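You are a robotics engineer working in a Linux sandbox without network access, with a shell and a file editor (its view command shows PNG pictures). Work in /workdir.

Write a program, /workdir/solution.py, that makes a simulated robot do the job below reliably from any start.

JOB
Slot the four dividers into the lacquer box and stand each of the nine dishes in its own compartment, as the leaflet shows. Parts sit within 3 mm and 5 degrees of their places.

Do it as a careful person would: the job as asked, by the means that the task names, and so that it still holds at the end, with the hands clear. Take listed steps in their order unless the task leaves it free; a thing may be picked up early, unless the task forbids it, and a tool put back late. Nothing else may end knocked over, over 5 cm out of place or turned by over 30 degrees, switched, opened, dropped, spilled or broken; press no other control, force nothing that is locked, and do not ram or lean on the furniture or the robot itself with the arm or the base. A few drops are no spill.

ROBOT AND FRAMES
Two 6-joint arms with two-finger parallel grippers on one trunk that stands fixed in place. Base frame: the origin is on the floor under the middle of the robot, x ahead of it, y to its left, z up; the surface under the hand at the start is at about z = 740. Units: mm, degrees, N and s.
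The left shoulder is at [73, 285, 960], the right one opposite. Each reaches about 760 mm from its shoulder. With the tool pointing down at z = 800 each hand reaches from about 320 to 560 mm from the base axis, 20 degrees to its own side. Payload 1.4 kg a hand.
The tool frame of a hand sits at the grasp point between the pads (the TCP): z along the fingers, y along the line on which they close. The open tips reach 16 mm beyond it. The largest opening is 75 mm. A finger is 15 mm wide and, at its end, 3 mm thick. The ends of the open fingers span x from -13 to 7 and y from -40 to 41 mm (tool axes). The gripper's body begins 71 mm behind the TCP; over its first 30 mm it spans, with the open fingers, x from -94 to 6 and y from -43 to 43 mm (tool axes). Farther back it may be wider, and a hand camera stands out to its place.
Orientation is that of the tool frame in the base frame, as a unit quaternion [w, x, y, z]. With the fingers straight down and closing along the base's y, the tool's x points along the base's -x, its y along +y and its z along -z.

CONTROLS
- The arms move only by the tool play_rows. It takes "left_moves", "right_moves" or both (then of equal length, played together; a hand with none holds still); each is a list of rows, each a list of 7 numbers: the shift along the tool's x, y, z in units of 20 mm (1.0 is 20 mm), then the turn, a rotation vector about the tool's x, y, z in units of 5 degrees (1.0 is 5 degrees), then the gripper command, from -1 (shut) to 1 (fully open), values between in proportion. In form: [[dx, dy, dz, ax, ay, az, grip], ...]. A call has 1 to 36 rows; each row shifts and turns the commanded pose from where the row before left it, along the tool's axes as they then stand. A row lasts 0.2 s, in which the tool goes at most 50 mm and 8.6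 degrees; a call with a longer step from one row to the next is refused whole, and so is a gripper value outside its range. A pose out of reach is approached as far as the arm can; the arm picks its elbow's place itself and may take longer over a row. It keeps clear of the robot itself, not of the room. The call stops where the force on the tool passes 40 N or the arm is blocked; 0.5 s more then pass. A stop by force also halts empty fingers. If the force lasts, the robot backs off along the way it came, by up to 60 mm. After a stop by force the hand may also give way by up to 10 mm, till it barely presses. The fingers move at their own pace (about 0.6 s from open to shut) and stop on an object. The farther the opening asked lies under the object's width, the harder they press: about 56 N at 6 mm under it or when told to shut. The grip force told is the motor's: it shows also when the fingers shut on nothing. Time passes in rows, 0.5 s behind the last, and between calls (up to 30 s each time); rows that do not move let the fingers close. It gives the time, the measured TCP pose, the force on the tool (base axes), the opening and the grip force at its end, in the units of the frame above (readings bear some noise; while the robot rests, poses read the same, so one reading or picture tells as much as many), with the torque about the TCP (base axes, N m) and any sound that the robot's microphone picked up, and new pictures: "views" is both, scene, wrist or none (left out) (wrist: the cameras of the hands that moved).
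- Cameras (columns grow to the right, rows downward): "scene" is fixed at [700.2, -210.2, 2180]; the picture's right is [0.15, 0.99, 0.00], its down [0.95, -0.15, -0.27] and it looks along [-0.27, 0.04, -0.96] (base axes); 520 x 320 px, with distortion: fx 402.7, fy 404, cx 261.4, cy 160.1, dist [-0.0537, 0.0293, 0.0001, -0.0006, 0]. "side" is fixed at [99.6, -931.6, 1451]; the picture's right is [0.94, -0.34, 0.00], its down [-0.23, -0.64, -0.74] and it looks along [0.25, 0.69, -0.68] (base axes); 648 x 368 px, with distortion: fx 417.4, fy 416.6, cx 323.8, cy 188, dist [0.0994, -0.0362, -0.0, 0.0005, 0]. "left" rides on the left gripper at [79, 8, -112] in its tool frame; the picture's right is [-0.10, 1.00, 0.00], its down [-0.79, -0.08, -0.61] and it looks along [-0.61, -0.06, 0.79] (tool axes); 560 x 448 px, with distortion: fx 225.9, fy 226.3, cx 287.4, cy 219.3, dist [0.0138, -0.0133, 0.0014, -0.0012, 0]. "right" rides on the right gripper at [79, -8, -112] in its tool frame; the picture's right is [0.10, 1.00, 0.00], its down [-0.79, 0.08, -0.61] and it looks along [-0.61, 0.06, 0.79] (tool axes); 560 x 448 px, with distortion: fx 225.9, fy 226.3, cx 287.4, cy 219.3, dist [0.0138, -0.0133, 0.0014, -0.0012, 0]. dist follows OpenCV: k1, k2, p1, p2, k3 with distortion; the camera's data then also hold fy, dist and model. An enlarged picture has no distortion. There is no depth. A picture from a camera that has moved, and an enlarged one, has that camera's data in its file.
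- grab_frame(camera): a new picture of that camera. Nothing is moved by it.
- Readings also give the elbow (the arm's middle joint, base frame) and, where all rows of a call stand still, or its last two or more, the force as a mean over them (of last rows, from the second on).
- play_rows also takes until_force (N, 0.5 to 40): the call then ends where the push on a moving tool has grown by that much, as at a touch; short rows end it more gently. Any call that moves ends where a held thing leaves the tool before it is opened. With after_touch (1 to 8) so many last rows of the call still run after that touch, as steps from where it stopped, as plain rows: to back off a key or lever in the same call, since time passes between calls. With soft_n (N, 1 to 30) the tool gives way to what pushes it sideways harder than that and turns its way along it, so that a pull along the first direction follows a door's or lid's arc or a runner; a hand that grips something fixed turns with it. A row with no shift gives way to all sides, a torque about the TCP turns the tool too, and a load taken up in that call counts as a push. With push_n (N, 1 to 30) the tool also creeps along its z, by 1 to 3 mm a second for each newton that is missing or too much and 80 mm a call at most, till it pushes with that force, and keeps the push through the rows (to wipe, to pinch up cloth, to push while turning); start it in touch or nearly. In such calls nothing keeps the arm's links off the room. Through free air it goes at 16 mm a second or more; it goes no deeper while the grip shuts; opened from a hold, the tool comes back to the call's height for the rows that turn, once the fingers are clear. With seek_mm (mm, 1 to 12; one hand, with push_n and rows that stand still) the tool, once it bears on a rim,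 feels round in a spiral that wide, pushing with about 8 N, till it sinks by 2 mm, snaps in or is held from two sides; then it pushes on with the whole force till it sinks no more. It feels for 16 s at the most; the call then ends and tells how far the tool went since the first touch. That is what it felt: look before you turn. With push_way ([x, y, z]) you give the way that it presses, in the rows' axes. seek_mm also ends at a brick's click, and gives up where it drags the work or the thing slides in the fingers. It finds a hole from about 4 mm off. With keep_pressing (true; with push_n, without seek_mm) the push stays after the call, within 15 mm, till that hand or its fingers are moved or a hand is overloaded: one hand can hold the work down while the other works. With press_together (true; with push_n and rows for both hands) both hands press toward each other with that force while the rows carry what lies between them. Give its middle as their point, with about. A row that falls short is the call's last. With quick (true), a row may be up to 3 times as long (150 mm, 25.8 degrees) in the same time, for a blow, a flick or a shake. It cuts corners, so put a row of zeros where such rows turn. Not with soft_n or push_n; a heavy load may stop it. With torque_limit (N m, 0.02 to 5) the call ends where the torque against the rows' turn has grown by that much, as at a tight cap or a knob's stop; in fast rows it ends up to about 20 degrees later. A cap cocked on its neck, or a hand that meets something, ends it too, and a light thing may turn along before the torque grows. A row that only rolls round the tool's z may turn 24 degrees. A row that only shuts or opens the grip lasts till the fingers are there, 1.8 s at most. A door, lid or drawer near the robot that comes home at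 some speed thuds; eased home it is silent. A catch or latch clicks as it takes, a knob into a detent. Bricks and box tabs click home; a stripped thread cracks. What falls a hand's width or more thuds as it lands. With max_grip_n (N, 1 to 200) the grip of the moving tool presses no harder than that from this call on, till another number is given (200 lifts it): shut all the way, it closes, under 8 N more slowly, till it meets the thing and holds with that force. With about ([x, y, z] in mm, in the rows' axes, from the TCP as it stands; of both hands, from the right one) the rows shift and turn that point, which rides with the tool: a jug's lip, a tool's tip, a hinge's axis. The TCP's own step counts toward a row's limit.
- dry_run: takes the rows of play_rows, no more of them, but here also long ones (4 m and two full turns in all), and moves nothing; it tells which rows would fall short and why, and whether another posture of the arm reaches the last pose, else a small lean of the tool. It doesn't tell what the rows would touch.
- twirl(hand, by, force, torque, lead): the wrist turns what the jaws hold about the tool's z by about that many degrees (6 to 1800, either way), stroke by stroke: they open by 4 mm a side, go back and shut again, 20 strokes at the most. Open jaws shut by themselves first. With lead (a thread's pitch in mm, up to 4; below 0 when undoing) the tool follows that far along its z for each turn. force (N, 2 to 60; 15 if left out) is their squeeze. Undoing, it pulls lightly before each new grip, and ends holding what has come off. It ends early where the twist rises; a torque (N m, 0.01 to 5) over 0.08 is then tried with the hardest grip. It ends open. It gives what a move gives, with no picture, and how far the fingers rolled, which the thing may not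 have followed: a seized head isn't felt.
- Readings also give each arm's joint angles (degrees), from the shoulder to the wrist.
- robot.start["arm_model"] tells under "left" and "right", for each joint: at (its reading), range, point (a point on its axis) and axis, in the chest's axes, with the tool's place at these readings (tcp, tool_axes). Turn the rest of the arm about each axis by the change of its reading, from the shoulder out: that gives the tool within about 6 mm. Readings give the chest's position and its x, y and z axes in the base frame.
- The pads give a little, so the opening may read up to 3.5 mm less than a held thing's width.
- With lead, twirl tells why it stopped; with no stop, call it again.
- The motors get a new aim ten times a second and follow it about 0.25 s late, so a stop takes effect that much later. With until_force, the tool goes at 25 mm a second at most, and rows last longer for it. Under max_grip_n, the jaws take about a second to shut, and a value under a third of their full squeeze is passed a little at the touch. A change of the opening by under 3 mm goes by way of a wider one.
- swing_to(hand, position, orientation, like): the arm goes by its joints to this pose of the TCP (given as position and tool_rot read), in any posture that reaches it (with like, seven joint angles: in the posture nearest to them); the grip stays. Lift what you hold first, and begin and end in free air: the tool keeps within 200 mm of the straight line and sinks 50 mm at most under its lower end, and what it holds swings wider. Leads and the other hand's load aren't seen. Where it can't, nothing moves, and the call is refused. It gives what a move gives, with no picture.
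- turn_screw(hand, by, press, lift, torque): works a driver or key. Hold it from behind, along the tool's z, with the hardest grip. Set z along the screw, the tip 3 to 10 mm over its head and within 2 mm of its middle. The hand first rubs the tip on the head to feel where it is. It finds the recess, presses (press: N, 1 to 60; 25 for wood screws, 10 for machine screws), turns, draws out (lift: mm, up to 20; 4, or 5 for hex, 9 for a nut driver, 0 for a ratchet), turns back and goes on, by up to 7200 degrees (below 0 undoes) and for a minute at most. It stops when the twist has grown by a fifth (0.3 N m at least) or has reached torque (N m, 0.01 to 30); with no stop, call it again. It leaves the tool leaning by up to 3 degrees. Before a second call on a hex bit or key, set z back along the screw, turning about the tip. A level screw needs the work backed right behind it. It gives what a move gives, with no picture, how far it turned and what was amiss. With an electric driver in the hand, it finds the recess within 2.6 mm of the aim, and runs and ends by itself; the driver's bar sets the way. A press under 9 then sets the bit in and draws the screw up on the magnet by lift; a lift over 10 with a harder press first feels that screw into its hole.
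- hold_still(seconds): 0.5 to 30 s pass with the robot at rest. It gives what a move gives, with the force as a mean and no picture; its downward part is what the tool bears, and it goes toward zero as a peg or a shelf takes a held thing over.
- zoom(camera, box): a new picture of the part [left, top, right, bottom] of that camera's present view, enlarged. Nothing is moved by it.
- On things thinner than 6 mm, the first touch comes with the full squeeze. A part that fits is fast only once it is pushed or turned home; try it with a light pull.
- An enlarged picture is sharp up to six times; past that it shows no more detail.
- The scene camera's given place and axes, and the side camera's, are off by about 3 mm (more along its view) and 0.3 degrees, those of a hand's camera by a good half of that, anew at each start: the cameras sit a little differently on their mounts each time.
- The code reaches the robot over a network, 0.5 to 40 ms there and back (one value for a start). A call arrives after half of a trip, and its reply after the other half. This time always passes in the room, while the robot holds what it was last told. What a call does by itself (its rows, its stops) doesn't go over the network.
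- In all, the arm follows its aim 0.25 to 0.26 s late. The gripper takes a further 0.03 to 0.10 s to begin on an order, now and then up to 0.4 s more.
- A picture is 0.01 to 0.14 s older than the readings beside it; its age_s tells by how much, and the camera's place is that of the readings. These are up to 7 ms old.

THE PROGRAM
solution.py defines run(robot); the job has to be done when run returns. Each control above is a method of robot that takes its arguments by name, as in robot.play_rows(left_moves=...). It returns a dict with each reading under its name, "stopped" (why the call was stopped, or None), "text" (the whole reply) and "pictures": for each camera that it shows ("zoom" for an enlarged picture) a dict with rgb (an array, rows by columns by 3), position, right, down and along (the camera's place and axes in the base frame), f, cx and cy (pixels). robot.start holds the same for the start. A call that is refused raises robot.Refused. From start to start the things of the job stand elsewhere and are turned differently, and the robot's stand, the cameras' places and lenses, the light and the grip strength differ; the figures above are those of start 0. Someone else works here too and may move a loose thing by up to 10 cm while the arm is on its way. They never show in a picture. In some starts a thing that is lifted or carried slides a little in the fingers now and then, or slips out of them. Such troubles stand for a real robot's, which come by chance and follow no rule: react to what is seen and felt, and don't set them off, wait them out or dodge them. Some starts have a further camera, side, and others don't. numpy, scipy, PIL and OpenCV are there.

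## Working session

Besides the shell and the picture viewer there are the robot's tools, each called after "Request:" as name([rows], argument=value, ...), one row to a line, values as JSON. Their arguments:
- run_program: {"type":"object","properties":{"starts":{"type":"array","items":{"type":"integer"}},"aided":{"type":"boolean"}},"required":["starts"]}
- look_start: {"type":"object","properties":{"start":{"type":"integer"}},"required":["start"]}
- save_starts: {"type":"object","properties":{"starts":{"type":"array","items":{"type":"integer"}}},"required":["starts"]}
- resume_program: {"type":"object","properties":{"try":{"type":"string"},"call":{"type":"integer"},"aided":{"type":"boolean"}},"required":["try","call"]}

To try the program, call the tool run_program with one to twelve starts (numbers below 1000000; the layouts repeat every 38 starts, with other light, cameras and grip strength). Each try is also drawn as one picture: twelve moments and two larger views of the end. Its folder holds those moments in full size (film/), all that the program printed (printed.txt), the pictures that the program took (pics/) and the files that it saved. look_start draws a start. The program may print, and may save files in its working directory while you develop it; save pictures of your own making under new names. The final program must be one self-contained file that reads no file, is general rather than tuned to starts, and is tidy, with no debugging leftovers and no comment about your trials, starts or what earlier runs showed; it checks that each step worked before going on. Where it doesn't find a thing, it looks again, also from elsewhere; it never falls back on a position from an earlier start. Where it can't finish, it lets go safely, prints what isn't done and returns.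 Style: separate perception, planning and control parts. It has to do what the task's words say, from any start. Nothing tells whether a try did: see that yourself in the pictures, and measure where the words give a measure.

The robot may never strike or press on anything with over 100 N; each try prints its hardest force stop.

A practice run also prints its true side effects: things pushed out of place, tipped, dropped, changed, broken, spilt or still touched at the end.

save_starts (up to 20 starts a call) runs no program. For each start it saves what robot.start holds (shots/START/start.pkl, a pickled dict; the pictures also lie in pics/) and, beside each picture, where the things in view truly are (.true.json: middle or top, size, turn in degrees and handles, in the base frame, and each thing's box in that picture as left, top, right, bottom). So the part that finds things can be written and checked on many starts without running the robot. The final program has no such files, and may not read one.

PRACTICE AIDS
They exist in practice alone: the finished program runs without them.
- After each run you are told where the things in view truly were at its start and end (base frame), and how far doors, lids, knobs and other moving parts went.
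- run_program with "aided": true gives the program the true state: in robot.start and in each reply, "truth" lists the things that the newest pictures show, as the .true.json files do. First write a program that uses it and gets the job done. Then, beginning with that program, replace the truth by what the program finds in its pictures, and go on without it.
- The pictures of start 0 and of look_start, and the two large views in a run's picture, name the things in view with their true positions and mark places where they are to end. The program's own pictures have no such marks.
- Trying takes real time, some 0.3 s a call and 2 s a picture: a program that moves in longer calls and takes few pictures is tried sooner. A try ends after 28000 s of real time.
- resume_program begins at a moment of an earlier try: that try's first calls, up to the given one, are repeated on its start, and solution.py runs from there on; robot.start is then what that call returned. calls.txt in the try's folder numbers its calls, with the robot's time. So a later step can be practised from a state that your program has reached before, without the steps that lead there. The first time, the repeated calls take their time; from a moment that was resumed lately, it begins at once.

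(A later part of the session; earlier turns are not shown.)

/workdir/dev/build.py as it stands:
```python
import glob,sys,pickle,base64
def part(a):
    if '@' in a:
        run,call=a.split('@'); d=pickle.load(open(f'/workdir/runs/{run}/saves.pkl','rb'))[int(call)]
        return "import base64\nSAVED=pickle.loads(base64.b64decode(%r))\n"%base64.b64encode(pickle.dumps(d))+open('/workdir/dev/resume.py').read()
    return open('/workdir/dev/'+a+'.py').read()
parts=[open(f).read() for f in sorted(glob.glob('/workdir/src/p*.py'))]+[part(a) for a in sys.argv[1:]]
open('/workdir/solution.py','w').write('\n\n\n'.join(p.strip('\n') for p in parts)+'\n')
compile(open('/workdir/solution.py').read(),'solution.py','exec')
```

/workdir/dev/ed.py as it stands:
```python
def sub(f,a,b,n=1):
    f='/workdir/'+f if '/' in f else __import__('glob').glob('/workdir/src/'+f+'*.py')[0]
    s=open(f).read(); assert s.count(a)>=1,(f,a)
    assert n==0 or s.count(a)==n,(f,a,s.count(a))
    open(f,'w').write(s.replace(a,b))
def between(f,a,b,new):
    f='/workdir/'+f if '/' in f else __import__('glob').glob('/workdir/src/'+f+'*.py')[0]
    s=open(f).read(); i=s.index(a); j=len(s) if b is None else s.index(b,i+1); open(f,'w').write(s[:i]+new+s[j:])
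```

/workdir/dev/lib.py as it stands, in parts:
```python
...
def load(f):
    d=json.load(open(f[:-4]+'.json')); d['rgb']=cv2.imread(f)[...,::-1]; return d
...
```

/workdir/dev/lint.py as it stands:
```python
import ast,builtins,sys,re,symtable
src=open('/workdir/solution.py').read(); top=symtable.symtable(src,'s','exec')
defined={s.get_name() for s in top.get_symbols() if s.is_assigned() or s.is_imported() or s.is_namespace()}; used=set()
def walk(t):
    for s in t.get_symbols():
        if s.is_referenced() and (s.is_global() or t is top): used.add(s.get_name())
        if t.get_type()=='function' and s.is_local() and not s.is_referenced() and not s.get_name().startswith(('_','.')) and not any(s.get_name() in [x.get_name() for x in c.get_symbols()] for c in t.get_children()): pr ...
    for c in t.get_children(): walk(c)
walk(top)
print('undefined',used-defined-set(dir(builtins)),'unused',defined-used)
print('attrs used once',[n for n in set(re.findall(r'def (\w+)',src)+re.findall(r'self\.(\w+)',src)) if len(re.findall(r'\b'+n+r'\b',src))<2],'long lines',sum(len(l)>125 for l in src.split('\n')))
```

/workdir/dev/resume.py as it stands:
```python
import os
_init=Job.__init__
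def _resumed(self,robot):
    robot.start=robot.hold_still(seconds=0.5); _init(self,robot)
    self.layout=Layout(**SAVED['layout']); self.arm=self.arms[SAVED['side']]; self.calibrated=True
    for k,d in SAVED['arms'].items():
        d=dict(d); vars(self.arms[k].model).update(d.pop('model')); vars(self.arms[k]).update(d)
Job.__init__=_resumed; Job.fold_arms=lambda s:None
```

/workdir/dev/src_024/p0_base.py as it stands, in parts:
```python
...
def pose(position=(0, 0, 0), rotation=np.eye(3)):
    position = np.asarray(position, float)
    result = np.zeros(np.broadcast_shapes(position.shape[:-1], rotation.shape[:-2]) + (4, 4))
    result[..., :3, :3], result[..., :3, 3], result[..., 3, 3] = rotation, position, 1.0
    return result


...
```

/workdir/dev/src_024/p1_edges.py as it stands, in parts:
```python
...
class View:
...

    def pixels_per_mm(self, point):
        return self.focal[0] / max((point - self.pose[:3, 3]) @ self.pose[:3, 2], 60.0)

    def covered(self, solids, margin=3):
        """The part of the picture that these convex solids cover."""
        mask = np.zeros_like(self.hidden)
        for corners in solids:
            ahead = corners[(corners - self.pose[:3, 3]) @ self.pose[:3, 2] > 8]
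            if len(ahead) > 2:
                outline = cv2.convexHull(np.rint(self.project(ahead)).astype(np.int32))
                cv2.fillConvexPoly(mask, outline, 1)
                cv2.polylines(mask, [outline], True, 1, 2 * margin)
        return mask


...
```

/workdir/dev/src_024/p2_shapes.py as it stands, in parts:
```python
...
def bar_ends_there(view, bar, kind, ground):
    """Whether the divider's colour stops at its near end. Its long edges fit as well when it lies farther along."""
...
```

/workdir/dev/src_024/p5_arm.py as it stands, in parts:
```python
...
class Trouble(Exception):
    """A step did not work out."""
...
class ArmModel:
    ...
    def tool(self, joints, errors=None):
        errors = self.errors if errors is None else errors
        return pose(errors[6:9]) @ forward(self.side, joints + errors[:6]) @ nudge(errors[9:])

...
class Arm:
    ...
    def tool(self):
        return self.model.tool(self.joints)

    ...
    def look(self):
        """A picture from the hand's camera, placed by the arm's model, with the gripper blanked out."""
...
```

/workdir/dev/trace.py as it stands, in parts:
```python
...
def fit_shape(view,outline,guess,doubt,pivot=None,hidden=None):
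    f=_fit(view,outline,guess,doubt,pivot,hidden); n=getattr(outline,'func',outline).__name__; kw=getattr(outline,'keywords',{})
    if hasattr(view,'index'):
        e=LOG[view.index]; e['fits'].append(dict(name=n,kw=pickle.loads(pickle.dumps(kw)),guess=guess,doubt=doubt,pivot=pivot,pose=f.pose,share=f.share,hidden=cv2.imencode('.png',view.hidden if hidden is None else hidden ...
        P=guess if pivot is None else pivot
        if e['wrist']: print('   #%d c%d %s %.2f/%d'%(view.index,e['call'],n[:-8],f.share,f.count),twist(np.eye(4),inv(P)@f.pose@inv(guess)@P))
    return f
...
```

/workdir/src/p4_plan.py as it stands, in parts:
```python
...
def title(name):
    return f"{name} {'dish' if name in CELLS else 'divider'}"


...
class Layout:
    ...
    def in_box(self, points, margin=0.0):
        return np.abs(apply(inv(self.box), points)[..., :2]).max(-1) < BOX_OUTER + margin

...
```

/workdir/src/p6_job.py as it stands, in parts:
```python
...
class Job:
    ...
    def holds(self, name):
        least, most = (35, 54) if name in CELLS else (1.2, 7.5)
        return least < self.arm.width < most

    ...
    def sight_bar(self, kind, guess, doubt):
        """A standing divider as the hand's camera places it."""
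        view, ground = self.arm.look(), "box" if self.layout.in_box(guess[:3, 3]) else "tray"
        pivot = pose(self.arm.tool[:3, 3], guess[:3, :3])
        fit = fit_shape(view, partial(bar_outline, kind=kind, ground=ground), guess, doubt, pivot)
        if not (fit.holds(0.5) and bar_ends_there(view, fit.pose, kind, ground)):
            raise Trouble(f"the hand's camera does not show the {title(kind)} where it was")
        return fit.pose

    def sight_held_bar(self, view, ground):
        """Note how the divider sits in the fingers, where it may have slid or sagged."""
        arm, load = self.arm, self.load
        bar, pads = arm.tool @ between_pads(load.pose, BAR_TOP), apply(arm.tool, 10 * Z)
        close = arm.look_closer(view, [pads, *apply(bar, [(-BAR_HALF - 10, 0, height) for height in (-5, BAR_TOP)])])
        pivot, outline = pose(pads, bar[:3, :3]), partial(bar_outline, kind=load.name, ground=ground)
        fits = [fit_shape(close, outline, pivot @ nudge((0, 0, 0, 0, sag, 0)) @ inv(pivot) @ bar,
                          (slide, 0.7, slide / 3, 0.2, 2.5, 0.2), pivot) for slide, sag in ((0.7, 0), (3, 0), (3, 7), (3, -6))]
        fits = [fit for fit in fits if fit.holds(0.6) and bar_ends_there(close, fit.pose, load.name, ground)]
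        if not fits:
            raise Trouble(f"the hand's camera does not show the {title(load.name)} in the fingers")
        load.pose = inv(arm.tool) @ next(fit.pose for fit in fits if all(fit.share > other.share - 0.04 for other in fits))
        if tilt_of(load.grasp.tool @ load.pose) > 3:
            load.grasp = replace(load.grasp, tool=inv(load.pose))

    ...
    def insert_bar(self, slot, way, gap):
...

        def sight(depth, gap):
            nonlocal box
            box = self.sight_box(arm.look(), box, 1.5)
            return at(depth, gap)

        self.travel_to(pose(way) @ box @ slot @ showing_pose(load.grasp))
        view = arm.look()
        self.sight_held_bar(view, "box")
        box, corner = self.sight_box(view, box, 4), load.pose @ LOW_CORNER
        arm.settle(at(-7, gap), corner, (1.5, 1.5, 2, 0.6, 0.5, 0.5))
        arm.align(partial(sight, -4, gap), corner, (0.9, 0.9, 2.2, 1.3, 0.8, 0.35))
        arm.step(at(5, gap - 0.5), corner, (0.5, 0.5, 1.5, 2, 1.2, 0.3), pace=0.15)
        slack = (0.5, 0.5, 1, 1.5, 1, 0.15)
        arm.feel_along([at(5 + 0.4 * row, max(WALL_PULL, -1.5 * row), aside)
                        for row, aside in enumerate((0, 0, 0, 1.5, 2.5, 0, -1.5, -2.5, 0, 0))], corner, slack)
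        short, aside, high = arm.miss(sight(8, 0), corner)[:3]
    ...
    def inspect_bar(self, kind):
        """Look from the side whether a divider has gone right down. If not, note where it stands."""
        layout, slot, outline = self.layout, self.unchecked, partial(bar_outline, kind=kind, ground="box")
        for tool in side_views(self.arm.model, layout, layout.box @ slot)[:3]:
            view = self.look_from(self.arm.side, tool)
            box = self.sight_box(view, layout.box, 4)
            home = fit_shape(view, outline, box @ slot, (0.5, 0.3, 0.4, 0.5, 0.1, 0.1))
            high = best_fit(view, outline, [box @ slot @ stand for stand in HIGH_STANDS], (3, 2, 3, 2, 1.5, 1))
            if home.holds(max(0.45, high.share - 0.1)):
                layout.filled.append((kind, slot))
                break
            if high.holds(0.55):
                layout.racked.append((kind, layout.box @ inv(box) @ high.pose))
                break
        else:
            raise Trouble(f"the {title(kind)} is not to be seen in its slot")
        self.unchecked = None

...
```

View /workdir/dev/a.png

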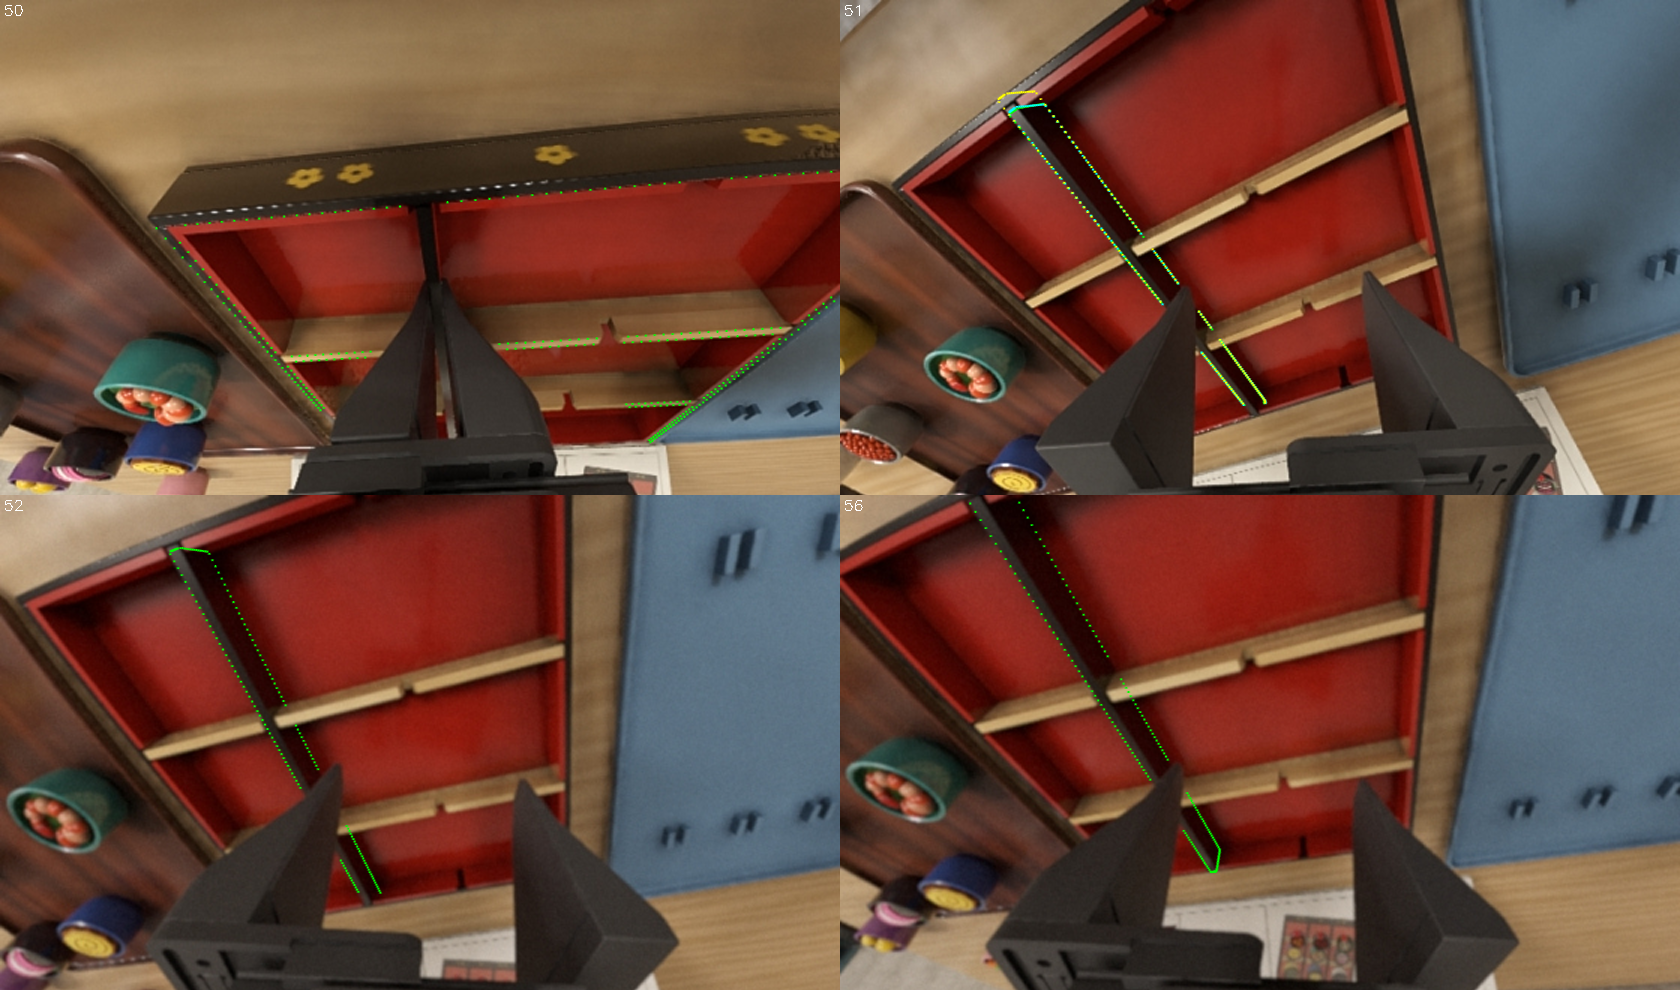

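```bash
cd /workdir; python3 - <<'E'
import glob,re
rows=[]
for r in sorted(glob.glob('runs/0[12]*')):
    try: T=open(r+'/printed.txt').read().split('\n')
    except: continue
    for i,l in enumerate(T):
        if l.startswith('INSPECT_BAR'):
            f=[x for x in T[i+1:i+12] if re.match(r'\s+#\d+ c\d+ bar',x)][:4]
            if len(f)==4 and len({x.split()[0] for x in f})==1:
                s=[float(x.split()[3].split('/')[0]) for x in f]
                ends=[x for x in T[i-6:i] if 'ENDS' in x]
                rows.append((l.split()[1],s[0],max(s[1:]),r[5:],f[0].split()[0],ends[-1].strip() if ends else ''))
for k in('plain','black'):
    R=sorted(x for x in rows if x[0]==k); print(k,len(R))
    for x in R:
        if x[1]<.7 or x[2]>x[1]+.04: print('  ',x)
E
```

```text
plain 78
   ('plain', 0.34, 0.96, '020_start44', '#57', '')
black 71
   ('black', 0.18, 0.92, '020_start44', '#132', '')
   ('black', 0.25, 0.89, '020_start39', '#49', '')
   ('black', 0.28, 0.89, '020_start56', '#167', '')
   ('black', 0.64, 0.72, '022_start73', '#47', 'ENDS [1.9 3.6]')
   ('black', 0.66, 0.69, '020_start100', '#52', '')
   ('black', 0.68, 0.76, '023_start39', '#49', 'ENDS [1.3 4.6]')
   ('black', 0.68, 0.76, '023_start73', '#45', 'ENDS [2.2 2.6]')
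   ('black', 0.68, 0.77, '023_start46', '#48', 'ENDS [2.4 3.3]')
   ('black', 0.69, 0.77, '024_start39', '#54', 'ENDS [2.  4.9]')
   ('black', 0.69, 0.77, '024_start46', '#47', 'ENDS [1.6 3.4]')
   ('black', 0.72, 0.82, '023_start43', '#48', 'ENDS [1.8 2.1]')
   ('black', 0.72, 0.83, '024_start43', '#51', 'ENDS [1.6 2.7]')
   ('black', 0.73, 0.81, '023_start72', '#48', 'ENDS [3.3 3.8]')
   ('black', 0.73, 0.87, '023_start60', '#52', 'ENDS [3.6 8.3]')
   ('black', 0.74, 0.79, '024_start47', '#58', 'ENDS [2.4 4.3]')
   ('black', 0.74, 0.8, '020_start100', '#60', '')
   ('black', 0.74, 0.81, '020_start60', '#43', '')
   ('black', 0.74, 0.82, '017_start62', '#43', '')
   ('black', 0.75, 0.8, '023_start47', '#55', 'ENDS [1.4 5.2]')
   ('black', 0.76, 0.81, '017_start45', '#41', '')
   ('black', 0.76, 0.81, '024_start56', '#49', 'ENDS [0.3 0.4]')
   ('black', 0.76, 0.82, '023_start46', '#57', 'ENDS [ 1.3 -0.9]')
   ('black', 0.76, 0.82, '023_start47', '#46', 'ENDS [2.5 4.6]')
   ('black', 0.76, 0.82, '024_start46', '#57', 'ENDS [1.2 1.2]')
   ('black', 0.76, 0.86, '020_start100', '#43', '')
   ('black', 0.77, 0.82, '017_start41', '#41', '')
   ('black', 0.77, 0.84, '023_start72', '#59', 'ENDS [2.2 2.7]')
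   ('black', 0.81, 0.87, '017_start41', '#50', '')
   ('black', 0.81, 0.87, '024_start42', '#57', 'ENDS [1.6 1.5]')
   ('black', 0.81, 0.88, '023_start39', '#58', 'ENDS [1.2 2.3]')
   ('black', 0.82, 0.87, '023_start60', '#63', 'ENDS [2.5 3.9]')
   ('black', 0.84, 0.89, '023_start53', '#56', 'ENDS [0.8 1.7]')
   ('black', 0.85, 0.91, '022_start44', '#102', 'ENDS [1.5 4.6]')
```

```bash
cd /workdir/dev; cat > e.py <<'E'
from ed import *
sub('p6','high.share - 0.1)','high.share - 0.3)')
between('p6','        """A standing divider as the hand','            raise Trouble(f"the hand\'s camera does not show the {title(kind)} where','''        """A standing divider as the hand's camera places it. One in the box has no room to be far off."""
        view, ground = self.arm.look(), "box" if self.layout.in_box(guess[:3, 3]) else "tray"
        fit = fit_shape(view, partial(bar_outline, kind=kind, ground=ground), guess,
                        np.minimum(doubt, 2) if ground == "box" else doubt, pose(self.arm.tool[:3, 3], guess[:3, :3]))
        if not (fit.holds(0.5) and (ground == "box" or bar_ends_there(view, fit.pose, kind, ground))):
''')
sub('p6','def sight_held_bar(self, view, ground):','def sight_held_bar(self, view):')
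sub('p6','kind=load.name, ground=ground)','kind=load.name, ground="box")')
sub('p6','fit.pose, load.name, ground)]','fit.pose, load.name, "box")]')
sub('p6','self.sight_held_bar(view, "box")','self.sight_held_bar(view)')
sub('p6','"""Note how the divider sits in the fingers, where it may have slid or sagged."""','"""Note how the divider over the box sits in the fingers, where it may have slid or sagged."""')
between('p1','    def pixels_per_mm','    def covered','')
E
python3 e.py; cd ..; python3 dev/build.py trace drop2; python3 dev/lint.py | head -20
```

```text
unused local joint_jacobian here
unused local box_outline toward
unused local box_outline measure
unused local leaflet_outline eye
unused local finger_sections opening
unused local finger_sections side
unused local finger_sections z
unused local finger_sections thickness
unused local gripper_solids tool
unused local finger_outline eye
unused local finger_outline opening
unused local finger_outline inner
unused local finger_outline outer
unused local find_box yaw
unused local find_racked_bars guess
unused local looks_plain red
unused local ring_looks radius
unused local ring_looks layers
unused local dish_likeness seen
unused local dish_likeness flaw
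```

Request:
run_program(starts=[39,42,47], aided=true)

```text
start 39: the program ran to its end; ended at 3045 s after 1676 calls; force stops 0; side effects: none; picture: runs/025_start39/film.png
truly, at the start (base frame, mm): lacquer box middle [370.0, -55.0, 755.0], turned -91.0 degrees; plain divider middle [397.0, 266.0, 755.0], turned 0.0 degrees; black divider middle [398.0, 316.0, 755.0], turned 0.0 degrees; plain divider middle [397.0, 166.0, 755.0], turned 0.0 degrees; black divider middle [397.0, 216.0, 755.0], turned 0.0 degrees; black bean dish middle [415.0, -407.0, 764.0], turned -90.0 degrees; egg roll dish middle [230.0, -235.0, 762.0], turned 172.0 degrees; kelp roll dish middle [457.0, -228.0, 764.0], turned 99.0 degrees; fish cake dish middle [563.0, -546.0, 760.0], turned 111.0 degrees; prawn dish middle [555.0, -117.0, 760.0], turned -99.0 degrees; chestnut dish middle [545.0, -296.0, 764.0], turned -169.0 degrees; lotus root dish middle [323.0, -346.0, 764.0], turned 138.0 degrees; salmon roe dish middle [712.0, -446.0, 760.0], turned 60.0 degrees; carrot dish middle [436.0, -330.0, 764.0], turned -45.0 degrees; serving tray middle [415.0, -325.0, 746.0], turned -90.0 degrees; divider tray middle [397.0, 241.0, 746.0], turned -90.0 degrees
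truly, at the end (base frame, mm): lacquer box middle [370.0, -55.0, 755.0], turned -91.0 degrees; plain divider middle [330.0, -54.0, 758.0], turned -91.0 degrees; black divider middle [369.0, -94.0, 758.0], turned -1.0 degrees; plain divider middle [409.0, -56.0, 758.0], turned -91.0 degrees; black divider middle [370.0, -16.0, 758.0], turned -1.0 degrees; black bean dish middle [449.0, 23.0, 767.0], turned -52.0 degrees; egg roll dish middle [449.0, -57.0, 767.0], turned 169.0 degrees; kelp roll dish middle [448.0, -136.0, 767.0], turned 62.0 degrees; fish cake dish middle [370.0, 23.0, 767.0], turned -135.0 degrees; prawn dish middle [370.0, -55.0, 767.0], turned -150.0 degrees; chestnut dish middle [368.0, -135.0, 767.0], turned -139.0 degrees; lotus root dish middle [292.0, 27.0, 767.0], turned -103.0 degrees; salmon roe dish middle [698.0, -495.0, 765.0], turned -8.0 degrees; carrot dish middle [291.0, -133.0, 767.0], turned 66.0 degrees; divider tray middle [397.0, 242.0, 746.0], turned -90.0 degrees

start 42: the program ran to its end; ended at 2595 s after 1155 calls; force stops 0; side effects: none; picture: runs/025_start42/film.png
truly, at the start (base frame, mm): lacquer box middle [315.0, -43.0, 755.0], turned -95.0 degrees; plain divider middle [365.0, 260.0, 755.0], turned 0.0 degrees; black divider middle [365.0, 310.0, 755.0], turned 0.0 degrees; plain divider middle [365.0, 160.0, 755.0], turned 0.0 degrees; black divider middle [365.0, 210.0, 755.0], turned 0.0 degrees; black bean dish middle [365.0, -407.0, 764.0], turned -90.0 degrees; egg roll dish middle [483.0, -358.0, 764.0], turned 23.0 degrees; kelp roll dish middle [229.0, -547.0, 760.0], turned 80.0 degrees; fish cake dish middle [354.0, -339.0, 764.0], turned 6.0 degrees; prawn dish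 middle [265.0, -243.0, 764.0], turned 58.0 degrees; chestnut dish middle [544.0, -541.0, 760.0], turned 93.0 degrees; lotus root dish middle [265.0, -407.0, 764.0], turned 132.0 degrees; salmon roe dish middle [399.0, -239.0, 764.0], turned 35.0 degrees; carrot dish middle [432.0, -545.0, 760.0], turned -23.0 degrees; serving tray middle [365.0, -325.0, 746.0], turned -90.0 degrees; divider tray middle [365.0, 235.0, 746.0], turned -90.0 degrees
truly, at the end (base frame, mm): lacquer box middle [315.0, -43.0, 755.0], turned -95.0 degrees; plain divider middle [355.0, -46.0, 758.0], turned -95.0 degrees; black divider middle [312.0, -82.0, 758.0], turned -5.0 degrees; plain divider middle [276.0, -39.0, 758.0], turned -95.0 degrees; black divider middle [319.0, -3.0, 758.0], turned -5.0 degrees; black bean dish middle [401.0, 30.0, 767.0], turned -114.0 degrees; egg roll dish middle [393.0, -50.0, 767.0], turned 58.0 degrees; kelp roll dish middle [236.0, -31.0, 772.0], turned -98.0 degrees; fish cake dish middle [323.0, 37.0, 767.0], turned -91.0 degrees; prawn dish middle [316.0, -43.0, 767.0], turned 47.0 degrees; chestnut dish middle [308.0, -121.0, 767.0], turned -97.0 degrees; lotus root dish middle [244.0, 44.0, 767.0], turned 165.0 degrees; salmon roe dish middle [399.0, -239.0, 764.0], turned 35.0 degrees; carrot dish middle [201.0, -143.0, 790.0], turned -53.0 degrees; divider tray middle [365.0, 235.0, 746.0], turned -90.0 degrees; serving tray middle [365.0, -325.0, 746.0], turned -90.0 degrees
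truly, parts that move: gift box left front ear turns from 90 (shut) to 0 (open) degrees: -0 at the start, -0 to -0 on the way, -0 at the end; gift box front wall turns from 90 (shut) to 0 (open) degrees: 0 at the start, 0 to 0 on the way, 0 at the end; gift box right front ear turns from 90 (shut) to 0 (open) degrees: -0 at the start, -0 to -0 on the way, -0 at the end

start 47: the program ran to its end; ended at 1532 s after 803 calls; force stops 0; side effects: none; picture: runs/025_start47/film.png
truly, at the start (base frame, mm): lacquer box middle [420.0, -95.0, 755.0], turned -90.0 degrees; plain divider middle [469.0, 214.0, 755.0], turned -3.0 degrees; black divider middle [471.0, 264.0, 755.0], turned -3.0 degrees; plain divider middle [463.0, 114.0, 755.0], turned -3.0 degrees; black divider middle [466.0, 164.0, 755.0], turned -3.0 degrees; black bean dish middle [384.0, -456.0, 764.0], turned -151.0 degrees; egg roll dish middle [554.0, -432.0, 764.0], turned -46.0 degrees; kelp roll dish middle [755.0, -365.0, 760.0], turned 178.0 degrees; fish cake dish middle [431.0, -586.0, 760.0], turned 39.0 degrees; prawn dish middle [339.0, -366.0, 764.0], turned -129.0 degrees; chestnut dish middle [445.0, -378.0, 764.0], turned 74.0 degrees; lotus root dish middle [572.0, -551.0, 760.0], turned 117.0 degrees; salmon roe dish middle [340.0, -286.0, 764.0], turned -106.0 degrees; carrot dish middle [602.0, -203.0, 760.0], turned 9.0 degrees; divider tray middle [467.0, 189.0, 746.0], turned -93.0 degrees; serving tray middle [465.0, -375.0, 746.0], turned -90.0 degrees
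truly, at the end (base frame, mm): lacquer box middle [420.0, -95.0, 755.0], turned -90.0 degrees; plain divider middle [459.0, -95.0, 758.0], turned -90.0 degrees; black divider middle [420.0, -135.0, 758.0], turned 0.0 degrees; plain divider middle [380.0, -95.0, 758.0], turned -90.0 degrees; black divider middle [420.0, -55.0, 758.0], turned 0.0 degrees; black bean dish middle [499.0, -16.0, 767.0], turned -70.0 degrees; egg roll dish middle [498.0, -95.0, 767.0], turned -146.0 degrees; kelp roll dish middle [498.0, -174.0, 767.0], turned 86.0 degrees; fish cake dish middle [420.0, -16.0, 767.0], turned 68.0 degrees; prawn dish middle [420.0, -95.0, 767.0], turned 67.0 degrees; chestnut dish middle [420.0, -173.0, 767.0], turned 115.0 degrees; lotus root dish middle [341.0, -17.0, 767.0], turned -164.0 degrees; salmon roe dish middle [340.0, -95.0, 767.0], turned -56.0 degrees; carrot dish middle [340.0, -175.0, 767.0], turned 40.0 degrees; divider tray middle [467.0, 189.0, 746.0], turned -93.0 degrees
```

```bash
cd /workdir; cat > dev/sum.sh <<'E'
#!/bin/bash
grep -E "^DROP|^TROUBLE|Traceback|Error|STRAY|STOOD|^FETCH_DISH|PUT_ASIDE|SEARCH|Not in|All div" /workdir/runs/$1/printed.txt | sed -e "s/the hand's camera does not show/NOSHOW/; s/array//g; s/  */ /g" | cut -c1-${2:-150}
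E
chmod +x dev/sum.sh; dev/sum.sh 025_start47 | grep -v SEARCH
```

```text
FETCH_DISH black bean c180
 STOOD black bean [0.14 0.01 0.06] 0.2 true [0. 0.]
FETCH_DISH egg roll c199
DROP egg roll [-87.68 112.56]
TROUBLE c209 dropped [333. 20. 859.] 61.0
 STRAY #68 egg roll [342. -5. 772.7] (([341.14, -5.72, 775.12]), 91, ([ 0.05, -1. , -0.01])) [336.0, -12.0, 772.0] 89
FETCH_DISH egg roll c235
TROUBLE c240 NOSHOW the egg roll dish where it was [343. -7. 778.] 63.3
 STRAY #73 egg roll [342. -5. 772.7] (([337.95, -14.5 , 809.14]), 90, ([-0.02, -1. , -0. ])) [336.0, -12.0, 772.0] 89
FETCH_DISH egg roll c267
TROUBLE c275 the fingers missed the egg roll dish [330. -27. 815.] 63.3
 STRAY #78 egg roll [342. -5. 772.7] (([342.3 , -5.21, 775.49]), 91, ([ 0.04, -1. , -0.01])) [336.0, -12.0, 772.0] 89
FETCH_DISH egg roll c302
TROUBLE c307 NOSHOW the egg roll dish where it was [343. -7. 781.] 63.0
 STRAY #83 egg roll [342. -5. 772.7] (([341.79, -4.83, 775.56]), 91, ([ 0.04, -1. , -0.01])) [336.0, -12.0, 772.0] 89
FETCH_DISH egg roll c334
 STOOD egg roll [ 2.06 -5.99 0.15] 0.4 true [ 2. -6.]
FETCH_DISH kelp roll c360
 STRAY #93 kelp roll [ 459. -167. 772.7] None [755.0, -365.0, 760.0] 0
 STRAY #94 kelp roll [ 459. -167. 772.7] None [755.0, -365.0, 760.0] 0
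 STRAY #95 kelp roll [ 760.1 -359.72 768. ] (([ 758.89, -363.09, 764.66]), 3, ([0.05, 0.01, 1. ])) [755.0, -365.0, 760.0] 0
FETCH_DISH kelp roll c382
 STRAY #98 kelp roll [ 459. -167. 772.7] None [755.0, -365.0, 760.0] 0
 STRAY #99 kelp roll [ 459. -167. 772.7] None [755.0, -365.0, 760.0] 0
 STRAY #100 kelp roll [459. -8. 772.7] None [755.0, -365.0, 760.0] 0
 STRAY #101 kelp roll [459. -8. 772.7] None [755.0, -365.0, 760.0] 0
 STRAY #102 kelp roll [ 760.15 -359.79 768. ] (([ 759.29, -362.5 , 764.13]), 3, ([0.05, 0.01, 1. ])) [755.0, -365.0, 760.0] 0
FETCH_DISH kelp roll c407
 STRAY #105 kelp roll [ 459. -167. 772.7] None [755.0, -365.0, 760.0] 0
 STRAY #106 kelp roll [ 459. -167. 772.7] None [755.0, -365.0, 760.0] 0
 STRAY #107 kelp roll [459. -8. 772.7] None [755.0, -365.0, 760.0] 0
 STRAY #108 kelp roll [459. -8. 772.7] None [755.0, -365.0, 760.0] 0
 STRAY #109 kelp roll [ 760.12 -359.7 768. ] (([ 760.24, -361.77, 765.02]), 3, ([0.05, 0.01, 1. ])) [755.0, -365.0, 760.0] 0
FETCH_DISH kelp roll c432
 STOOD kelp roll [ 182.37 -209.33 -3.35] 2.4 true [ 183. -207.]
FETCH_DISH kelp roll c447
DROP kelp roll [-40.38 123.16]
TROUBLE c458 dropped [382. 28. 858.] 61.0
 STRAY #118 kelp roll [ 459. -167. 772.7] None [382.0, 26.0, 790.0] 0
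 STRAY #119 kelp roll [ 459. -167. 772.7] None [382.0, 26.0, 790.0] 0
 STRAY #120 kelp roll [400.65 33.7 768. ] (([386.89, 32.48, 789.74]), 0, ([-0., -0., 1.])) [382.0, 26.0, 790.0] 0
FETCH_DISH fish cake c491
 STOOD fish cake [-0.48 -0.01 0.09] 0.3 true [0. 0.]
FETCH_DISH prawn c510
DROP prawn [ 36.91 -76.26]
TROUBLE c521 dropped [ 457. -165. 853.] 61.3
 STRAY #131 kelp roll [400.66 33.71 768. ] (([386.74, 33.81, 789.6 ]), 0, ([-0., -0., 1.])) [382.0, 26.0, 790.0] 0
 STRAY #133 prawn [ 426. -167. 772.7] (([ 422.59, -167.23, 772.48]), 91, ([-1. , 0. , -0.02])) [418.0, -173.0, 772.0] 89
FETCH_DISH prawn c562
 STOOD prawn [ 54.93 -206.13 -0.15] 1.1 true [ 56. -205.]
FETCH_DISH prawn c578
 STOOD prawn [-0.07 0.09 0.07] 0.3 true [0. 0.]
FETCH_DISH chestnut c597
DROP chestnut [-120.12 -120.05]
TROUBLE c610 dropped [ 302. -208. 857.] 61.0
 STRAY #149 chestnut [ 316.72 -214.48 768. ] (([ 305.51, -208.42, 789.18]), 1, ([-0.01, -0. , 1. ])) [301.0, -214.0, 790.0] 0
 STRAY #151 kelp roll [ 459. -167. 772.7] None [382.0, 26.0, 790.0] 0
 STRAY #152 kelp roll [ 459. -167. 772.7] None [382.0, 26.0, 790.0] 0
 STRAY #153 kelp roll [400.67 33.67 768. ] (([386.67, 33.91, 790.17]), 0, ([-0. , -0.01, 1. ])) [382.0, 26.0, 790.0] 0
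FETCH_DISH chestnut c658
 STOOD chestnut [0.07 0.63 0.07] 0.4 true [0. 1.]
FETCH_DISH lotus root c679
 STOOD lotus root [ 0.15 -1.67 0.07] 0.1 true [ 0. -1.]
FETCH_DISH salmon roe c698
 STOOD salmon roe [-0.64 -0.17 0.05] 0.2 true [-1. 0.]
FETCH_DISH carrot c716
 STOOD carrot [-0.81 -0.65 -0.02] 0.1 true [-1. -1.]
FETCH_DISH egg roll c735
 STOOD egg roll [-2.32 0.73 0.12] 0.6 true [-2. 1.]
FETCH_DISH egg roll c753
 STOOD egg roll [-0.53 -0.36 0.1 ] 0.4 true [-1. 0.]
FETCH_DISH kelp roll c774
 STOOD kelp roll [-0.7 -0.63 0.09] 0.5 true [-1. 0.]
All dividers and dishes are in their places.
```

```bash
cd /workdir; dev/sum.sh 025_start42 125 | grep -v -E "SEARCH|^FETCH" | awk '{k=$1 $3 $4 $5 $6 $7; if(k!=p) print; p=k}' | head -60; echo;  dev/sum.sh 025_start39 125 | grep -v -E "SEARCH|^FETCH| None " | head -70
```

```text
DROP black bean [-16.67 114.25]
TROUBLE c215 dropped [293. 74. 855.] 61.2
 STRAY #70 black bean [321. 37. 772.7] (([320.7 , 41.69, 776.07]), 91, ([-0. , -1. , -0.02])) [334.0, 35.0, 772.0] 89
 STOOD black bean [-3.29 3.48 0.09] 0.2 true [-1.86 3.04]
 STOOD black bean [-0.46 0.97 0.1 ] 0.5 true [0.31 1.22]
DROP egg roll [123.76 11.39]
TROUBLE c297 dropped [428. -40. 854.] 61.0
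 STRAY #87 egg roll [ 250.59 -178.67 768. ] None [476.0, -177.0, 765.0] 89
 STRAY #89 egg roll [ 462. -173. 772.7] (([ 463.96, -175.08, 768.41]), 91, ([-0.88, 0.48, -0.01])) [476.0, -177.0, 765.0] 89
TROUBLE c341 NOSHOW the egg roll dish where it was [ 457. -174. 770.] 63.1
 STRAY #94 egg roll [ 252.05 -178.63 768. ] None [476.0, -177.0, 765.0] 89
 STRAY #96 egg roll [ 462. -173. 772.7] (([ 463.98, -174.51, 767.68]), 91, ([-0.87, 0.48, -0.02])) [476.0, -177.0, 765.0] 89
 STOOD egg roll [ 2.19 -2.88 0.12] 0.3 true [ 2.56 -2.9 ]
 STOOD egg roll [-0.98 -0.06 0.14] 0.3 true [-0.69 -0.18]
DROP kelp roll [-44.5 3.57]
TROUBLE c426 dropped [258. -33. 853.] 61.1
 STRAY #113 kelp roll [219. -26. 772.7] (([225.57, -27.62, 774.52]), 88, ([-1. , 0.09, 0.04])) [236.0, -31.0, 772.0] 89
DROP fish cake [ 32.77 -79.39]
TROUBLE c468 dropped [ 327. -123. 857.] 61.1
 STRAY #119 fish cake [231. -77. 772.7] None [302.0, -126.0, 772.0] 89
 STRAY #121 fish cake [ 285.87 -123.35 773. ] (([ 292.6 , -123.82, 772.33]), 93, ([-1. , 0.02, -0.05])) [302.0, -126.0, 772.0
 STRAY #123 kelp roll [219. -26. 772.7] (([225.34, -27.63, 774.51]), 88, ([-1. , 0.09, 0.04])) [236.0, -31.0, 772.0] 89
 STOOD fish cake [ 54.57 -339.51 0.99] 1.8 true [ 53.8 -338.3]
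 STOOD fish cake [0.01 0.79 0.08] 0.3 true [1. 1.39]
 STOOD prawn [ 0.18 -0.21 0.04] 0.2 true [1. 0.09]
DROP chestnut [ -26.95 -117.69]
TROUBLE c585 dropped [ 267. -155. 857.] 61.1
 STRAY #146 chestnut [234. -83. 772.7] None [281.0, -156.0, 790.0] 0
 STRAY #148 chestnut [240. 40. 772.7] None [281.0, -156.0, 790.0] 0
 STRAY #150 chestnut [ 262.94 -151.69 773. ] (([ 268.05, -154.17, 793.29]), 1, ([-0.01, 0.01, 1. ])) [281.0, -156.0, 790.0] 0
 STRAY #152 kelp roll [219. -26. 772.7] (([224.24, -27.8 , 774.1 ]), 87, ([-0.99, 0.1 , 0.05])) [236.0, -31.0, 772.0] 89
 STOOD chestnut [-0.4 -0.31 0.04] 0.3 true [-0.18 0.69]
DROP lotus root [-86.25 98.81]
TROUBLE c674 dropped [228. 67. 854.] 61.1
 STRAY #163 kelp roll [219. -26. 772.7] (([224.99, -27.56, 774.26]), 88, ([-1. , 0.09, 0.04])) [236.0, -31.0, 772.0] 89
 STRAY #165 lotus root [226.9 52.35 773. ] None [238.0, 49.0, 767.0] 0
 STOOD lotus root [-0.53 0.47 0.08] 0.4 true [0.69 1.48]
DROP carrot [-105.89 -111.61]
TROUBLE c753 dropped [ 188. -140. 857.] 61.1
 STRAY #177 carrot [237. -95. 772.7] None [201.0, -143.0, 790.0] 0
 STRAY #180 carrot [ 528. -143. 772.7] (([ 527.89, -157.2 , 794.98]), 55, ([ 0.82, -0.04, 0.57])) [201.0, -143.0, 790.0] 0
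 STRAY #182 kelp roll [219. -26. 772.7] (([225.1 , -27.82, 774.51]), 88, ([-1. , 0.09, 0.04])) [236.0, -31.0, 772.0] 89
TROUBLE c821 NOSHOW the carrot dish where it was [ 458. -306. 837.] 0.0
 STOOD carrot [ 263.89 -172.72 12.75] 2.1 true [-25.85 -30.56]
TROUBLE c831 NOSHOW the carrot dish where it was [ 465. -306. 842.] 63.1
 STRAY #192 carrot [237. -98. 772.7] None [201.0, -143.0, 790.0] 0
 STRAY #195 carrot [ 528. -143. 772.7] (([ 528.26, -157.62, 794.27]), 56, ([ 0.82, -0.04, 0.56])) [201.0, -143.0, 790.0] 0
 STRAY #197 kelp roll [219. -26. 772.7] (([224.98, -28.03, 774.49]), 88, ([-1. , 0.09, 0.04])) [236.0, -31.0, 772.0] 89
TROUBLE c899 NOSHOW the carrot dish where it was [ 437. -285. 835.] 0.7
 STRAY #205 carrot [237. -95. 772.7] None [201.0, -143.0, 790.0] 0
 STRAY #208 carrot [ 528. -143. 772.7] (([ 528.47, -156.77, 794.21]), 56, ([ 0.82, -0.04, 0.57])) [201.0, -143.0, 790.0] 0
 STRAY #210 kelp roll [219. -26. 772.7] (([224.57, -27.63, 774.01]), 87, ([-0.99, 0.09, 0.04])) [236.0, -31.0, 772.0] 89
TROUBLE c970 NOSHOW the carrot dish where it was [ 435. -288. 834.] 0.0
 STRAY #218 carrot [237. -98. 772.7] (([ 242.5 , -110.52, 747.23]), 80, ([-0.98, 0.1 , 0.17])) [201.0, -143.0, 790.0] 0
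 STRAY #220 kelp roll [219. -26. 772.7] (([226. , -27.56, 774.78]), 88, ([-1. , 0.09, 0.03])) [236.0, -31.0, 772.0] 89
TROUBLE c1014 no dish is to be seen within reach [247. -81. 857.] 75.0
 STRAY #223 carrot [237. -95. 772.7] None [201.0, -143.0, 790.0] 0
 STRAY #226 carrot [ 531. -140. 772.7] (([ 526.78, -156.81, 793.19]), 53, ([ 0.8 , -0.03, 0.6 ])) [201.0, -143.0, 790.0] 0
 STRAY #228 kelp roll [219. -26. 772.7] (([225.29, -27.73, 773.14]), 89, ([-1. , 0.09, 0.01])) [236.0, -31.0, 772.0] 89
 STRAY #230 salmon roe [ 387.13 -236.02 768. ] (([ 386.69, -237.43, 764.09]), 1, ([-0.01, 0.01, 1. ])) [399.0, -239.0, 764.0]

DROP black bean [-16.67 114.25]
TROUBLE c188 dropped [358. 55. 854.] 61.0
 STRAY #61 black bean [387. 16. 772.7] (([384.67, 19.4 , 774.92]), 92, ([-0.01, -1. , -0.03])) [382.0, 19.0, 772.0] 89
TROUBLE c222 NOSHOW the black bean dish where it was [383. 0. 778.] 62.9
 STRAY #66 black bean [384. 16. 772.7] (([384.32, 20.52, 775.52]), 92, ([-0.02, -1. , -0.03])) [382.0, 19.0, 772.0] 89
TROUBLE c262 NOSHOW the black bean dish where it was [385. 1. 782.] 62.9
 STRAY #71 black bean [384. 16. 772.7] (([384.49, 21.81, 777.86]), 93, ([-0. , -1. , -0.06])) [382.0, 19.0, 772.0] 89
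 STOOD black bean [-2.26 2.64 0.04] 0.1 true [-2.43 3.35]
 STOOD black bean [-0.27 0.2 0.09] 0.2 true [-1.37 0.37]
DROP egg roll [123.76 11.39]
TROUBLE c348 dropped [496. -48. 855.] 61.3
 STRAY #88 egg roll [567. -53. 772.7] (([569.72, -52.77, 760.25]), 179, ([ 0.01, -0.01, -1. ])) [563.0, -50.0, 760.0] 180
TROUBLE c379 NOSHOW the egg roll dish where it was [564. -59. 758.] 62.9
 STRAY #93 egg roll [567. -53. 772.7] (([568.43, -53.39, 760.91]), 180, ([ 0. , -0.01, -1. ])) [563.0, -50.0, 760.0] 180
 STOOD egg roll [-3.62 -3.55 0.02] 0.1 true [-4.91 -4.71]
TROUBLE c437 NOSHOW the egg roll dish where it was [457. -60. 778.] 62.9
 STRAY #104 egg roll [444. -65. 772.7] (([446.13, -64.45, 774.87]), 92, ([ 0.94, 0.33, -0.04])) [444.0, -61.0, 772.0] 89
 STOOD egg roll [ -93.04 -205.99 -0.21] 2.4 true [ -91.42 -205.25]
DROP kelp roll [-44.5 3.57]
TROUBLE c499 dropped [327. -55. 855.] 61.1
 STRAY #114 kelp roll [294. -62. 772.7] (([296.92, -60.57, 775.63]), 91, ([-1. , 0.02, -0.01])) [296.0, -60.0, 772.0] 89
 STOOD kelp roll [ 84.77 -236.12 -5.45] 2.9 true [ 73.42 -230.39]
 STOOD kelp roll [ 0.32 -0.79 0.08] 0.2 true [ 0.4 -0.63]
TROUBLE c581 the right arm was stopped: stopped in row 9 (right hand): the held thing left the tool; the commande [ 563. -552
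 STRAY #130 fish cake [ 563.34 -544.67 768. ] (([ 562.61, -550.48, 757.81]), 1, ([-0.01, 0. , 1. ])) [560.0, -544.0, 760.0] 0
DROP fish cake [-85.53 114.91]
TROUBLE c616 dropped [286. 53. 856.] 61.1
 STRAY #135 fish cake [288. 19. 772.7] (([285.72, 19.73, 775.35]), 91, ([-0.01, -1. , -0.02])) [282.0, 21.0, 772.0] 89
TROUBLE c644 NOSHOW the fish cake dish where it was [285. 2. 827.] 63.0
 STRAY #139 fish cake [288. 19. 772.7] (([283.54, 15.51, 782.36]), 88, ([ 0. , -1. , 0.04])) [282.0, 21.0, 772.0] 89
TROUBLE c673 NOSHOW the fish cake dish where it was [282. -4. 834.] 63.0
 STRAY #143 fish cake [288. 19. 772.7] (([283.95, 15.21, 782.44]), 88, ([-0.02, -1. , 0.04])) [282.0, 21.0, 772.0] 89
TROUBLE c702 NOSHOW the fish cake dish where it was [282. 1. 834.] 63.4
 STRAY #147 fish cake [288. 19. 772.7] (([283.77, 14.64, 783.89]), 87, ([-0.01, -1. , 0.05])) [282.0, 21.0, 772.0] 89
 STOOD prawn [-0.44 -0.57 0.08] 0.1 true [0. 0.]
 STOOD chestnut [-0.66 -0.42 0.05] 0.2 true [-0.6 -1.02]
TROUBLE c771 the right arm was stopped: stopped in row 8 (right hand): the held thing left the tool; the commande [ 684. -446
 STRAY #164 fish cake [288. 19. 772.7] (([283.76, 14.54, 783.45]), 87, ([-0.01, -1. , 0.05])) [282.0, 21.0, 772.0] 89
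 STRAY #168 salmon roe [ 588. -293. 772.7] (([ 564.86, -274.61, 794.44]), 58, ([ 0.85, -0.01, 0.53])) [698.0, -495.0, 765.0] 
TROUBLE c826 the fingers missed the salmon roe dish [ 566. -268. 803.] 62.7
 STRAY #175 fish cake [288. 19. 772.7] (([285.21, 17.52, 778.3 ]), 90, ([-0.02, -1. , 0.01])) [282.0, 21.0, 772.0] 89
 STRAY #178 salmon roe [ 585. -296. 772.7] (([ 573.26, -275.12, 780.58]), 57, ([ 0.84, -0.01, 0.54])) [698.0, -495.0, 765.0] 
TROUBLE c878 the fingers missed the salmon roe dish [ 572. -282. 791.] 63.4
 STRAY #184 fish cake [288. 19. 772.7] (([283.7 , 14.43, 783.4 ]), 87, ([-0.01, -1. , 0.05])) [282.0, 21.0, 772.0] 89
 STRAY #187 salmon roe [ 597. -110. 772.7] (([ 615.99, -118.89, 771.91]), 48, ([ 0.75, -0. , 0.66])) [698.0, -495.0, 765.0] 8
TROUBLE c939 NOSHOW the salmon roe dish where it was [ 514. -261. 839.] 60.8
 STRAY #194 fish cake [288. 19. 772.7] (([286.21, 20.08, 774.83]), 92, ([-0.01, -1. , -0.03])) [282.0, 21.0, 772.0] 89
 STRAY #197 salmon roe [ 612.61 -267.5 768. ] (([ 595.51, -270.84, 793.57]), 53, ([0.8 , 0.01, 0.6 ])) [698.0, -495.0, 765.0]
TROUBLE c988 the fingers missed the salmon roe dish [ 598. -271. 807.] 63.2
 STRAY #202 fish cake [288. 19. 772.7] (([283.3 , 15.05, 782.95]), 87, ([-0.01, -1. , 0.05])) [282.0, 21.0, 772.0] 89
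 STRAY #205 salmon roe [ 585. -293. 772.7] (([ 574.84, -275.12, 775.43]), 55, ([ 0.82, -0. , 0.58])) [698.0, -495.0, 765.0] 8
DROP carrot [-105.37 37.62]
TROUBLE c1040 dropped [264. -19. 857.] 61.1
 STRAY #210 carrot [258.23 -28.3 773. ] (([263.31, -25.02, 791.39]), 0, ([0. , 0.01, 1. ])) [261.0, -24.0, 790.0] 0
 STRAY #212 fish cake [285. 19. 772.7] (([286.25, 20.57, 775.51]), 93, ([-0.01, -1. , -0.05])) [282.0, 22.0, 772.0] 89
 STRAY #215 salmon roe [ 588. -293. 772.7] (([ 575.05, -275.12, 774.88]), 55, ([0.82, 0. , 0.57])) [698.0, -495.0, 765.0] 89
 STOOD carrot [ 1.04 -0.03 0.04] 0.2 true [ 1.37 -0.37]
 STOOD fish cake [ 4.55 -3.86 0.13] 0.2 true [ 4.69 -3.91]
DROP lotus root [-86.25 98.81]
TROUBLE c1156 dropped [288. 41. 853.] 61.1
 STRAY #233 lotus root [285. 7. 772.7] (([284.57, 7.39, 776.13]), 91, ([-0. , -1. , -0.02])) [281.0, 9.0, 772.0] 89
 STRAY #236 salmon roe [ 585. -293. 772.7] (([ 572.77, -273.91, 793.07]), 55, ([0.82, 0.01, 0.57])) [698.0, -495.0, 765.0] 89
TROUBLE c1207 NOSHOW the lotus root dish where it was [287. -15. 786.] 62.6
 STRAY #241 lotus root [285. 7. 772.7] (([284.07, 7.33, 776.15]), 91, ([-0.01, -1. , -0.02])) [281.0, 9.0, 772.0] 89
 STRAY #245 salmon roe [ 588. -296. 772.7] (([ 565.04, -275.27, 795. ]), 57, ([ 0.84, -0.01, 0.54])) [698.0, -495.0, 765.0] 8
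 STOOD lotus root [0.27 1.5 0.07] 0.0 true [-0.42 1.63]
 STOOD fish cake [-1.06 -0.51 0.1 ] 0.5 true [-1.36 -1.01]
 STOOD egg roll [ 0.15 -1.32 0.12] 0.4 true [ 0.02 -0.62]
TROUBLE c1339 the fingers missed the salmon roe dish [ 567. -270. 803.] 63.2
 STRAY #274 salmon roe [ 588. -293. 772.7] (([ 573.65, -274.74, 780.34]), 58, ([0.85, 0. , 0.53])) [698.0, -495.0, 765.0] 89
```

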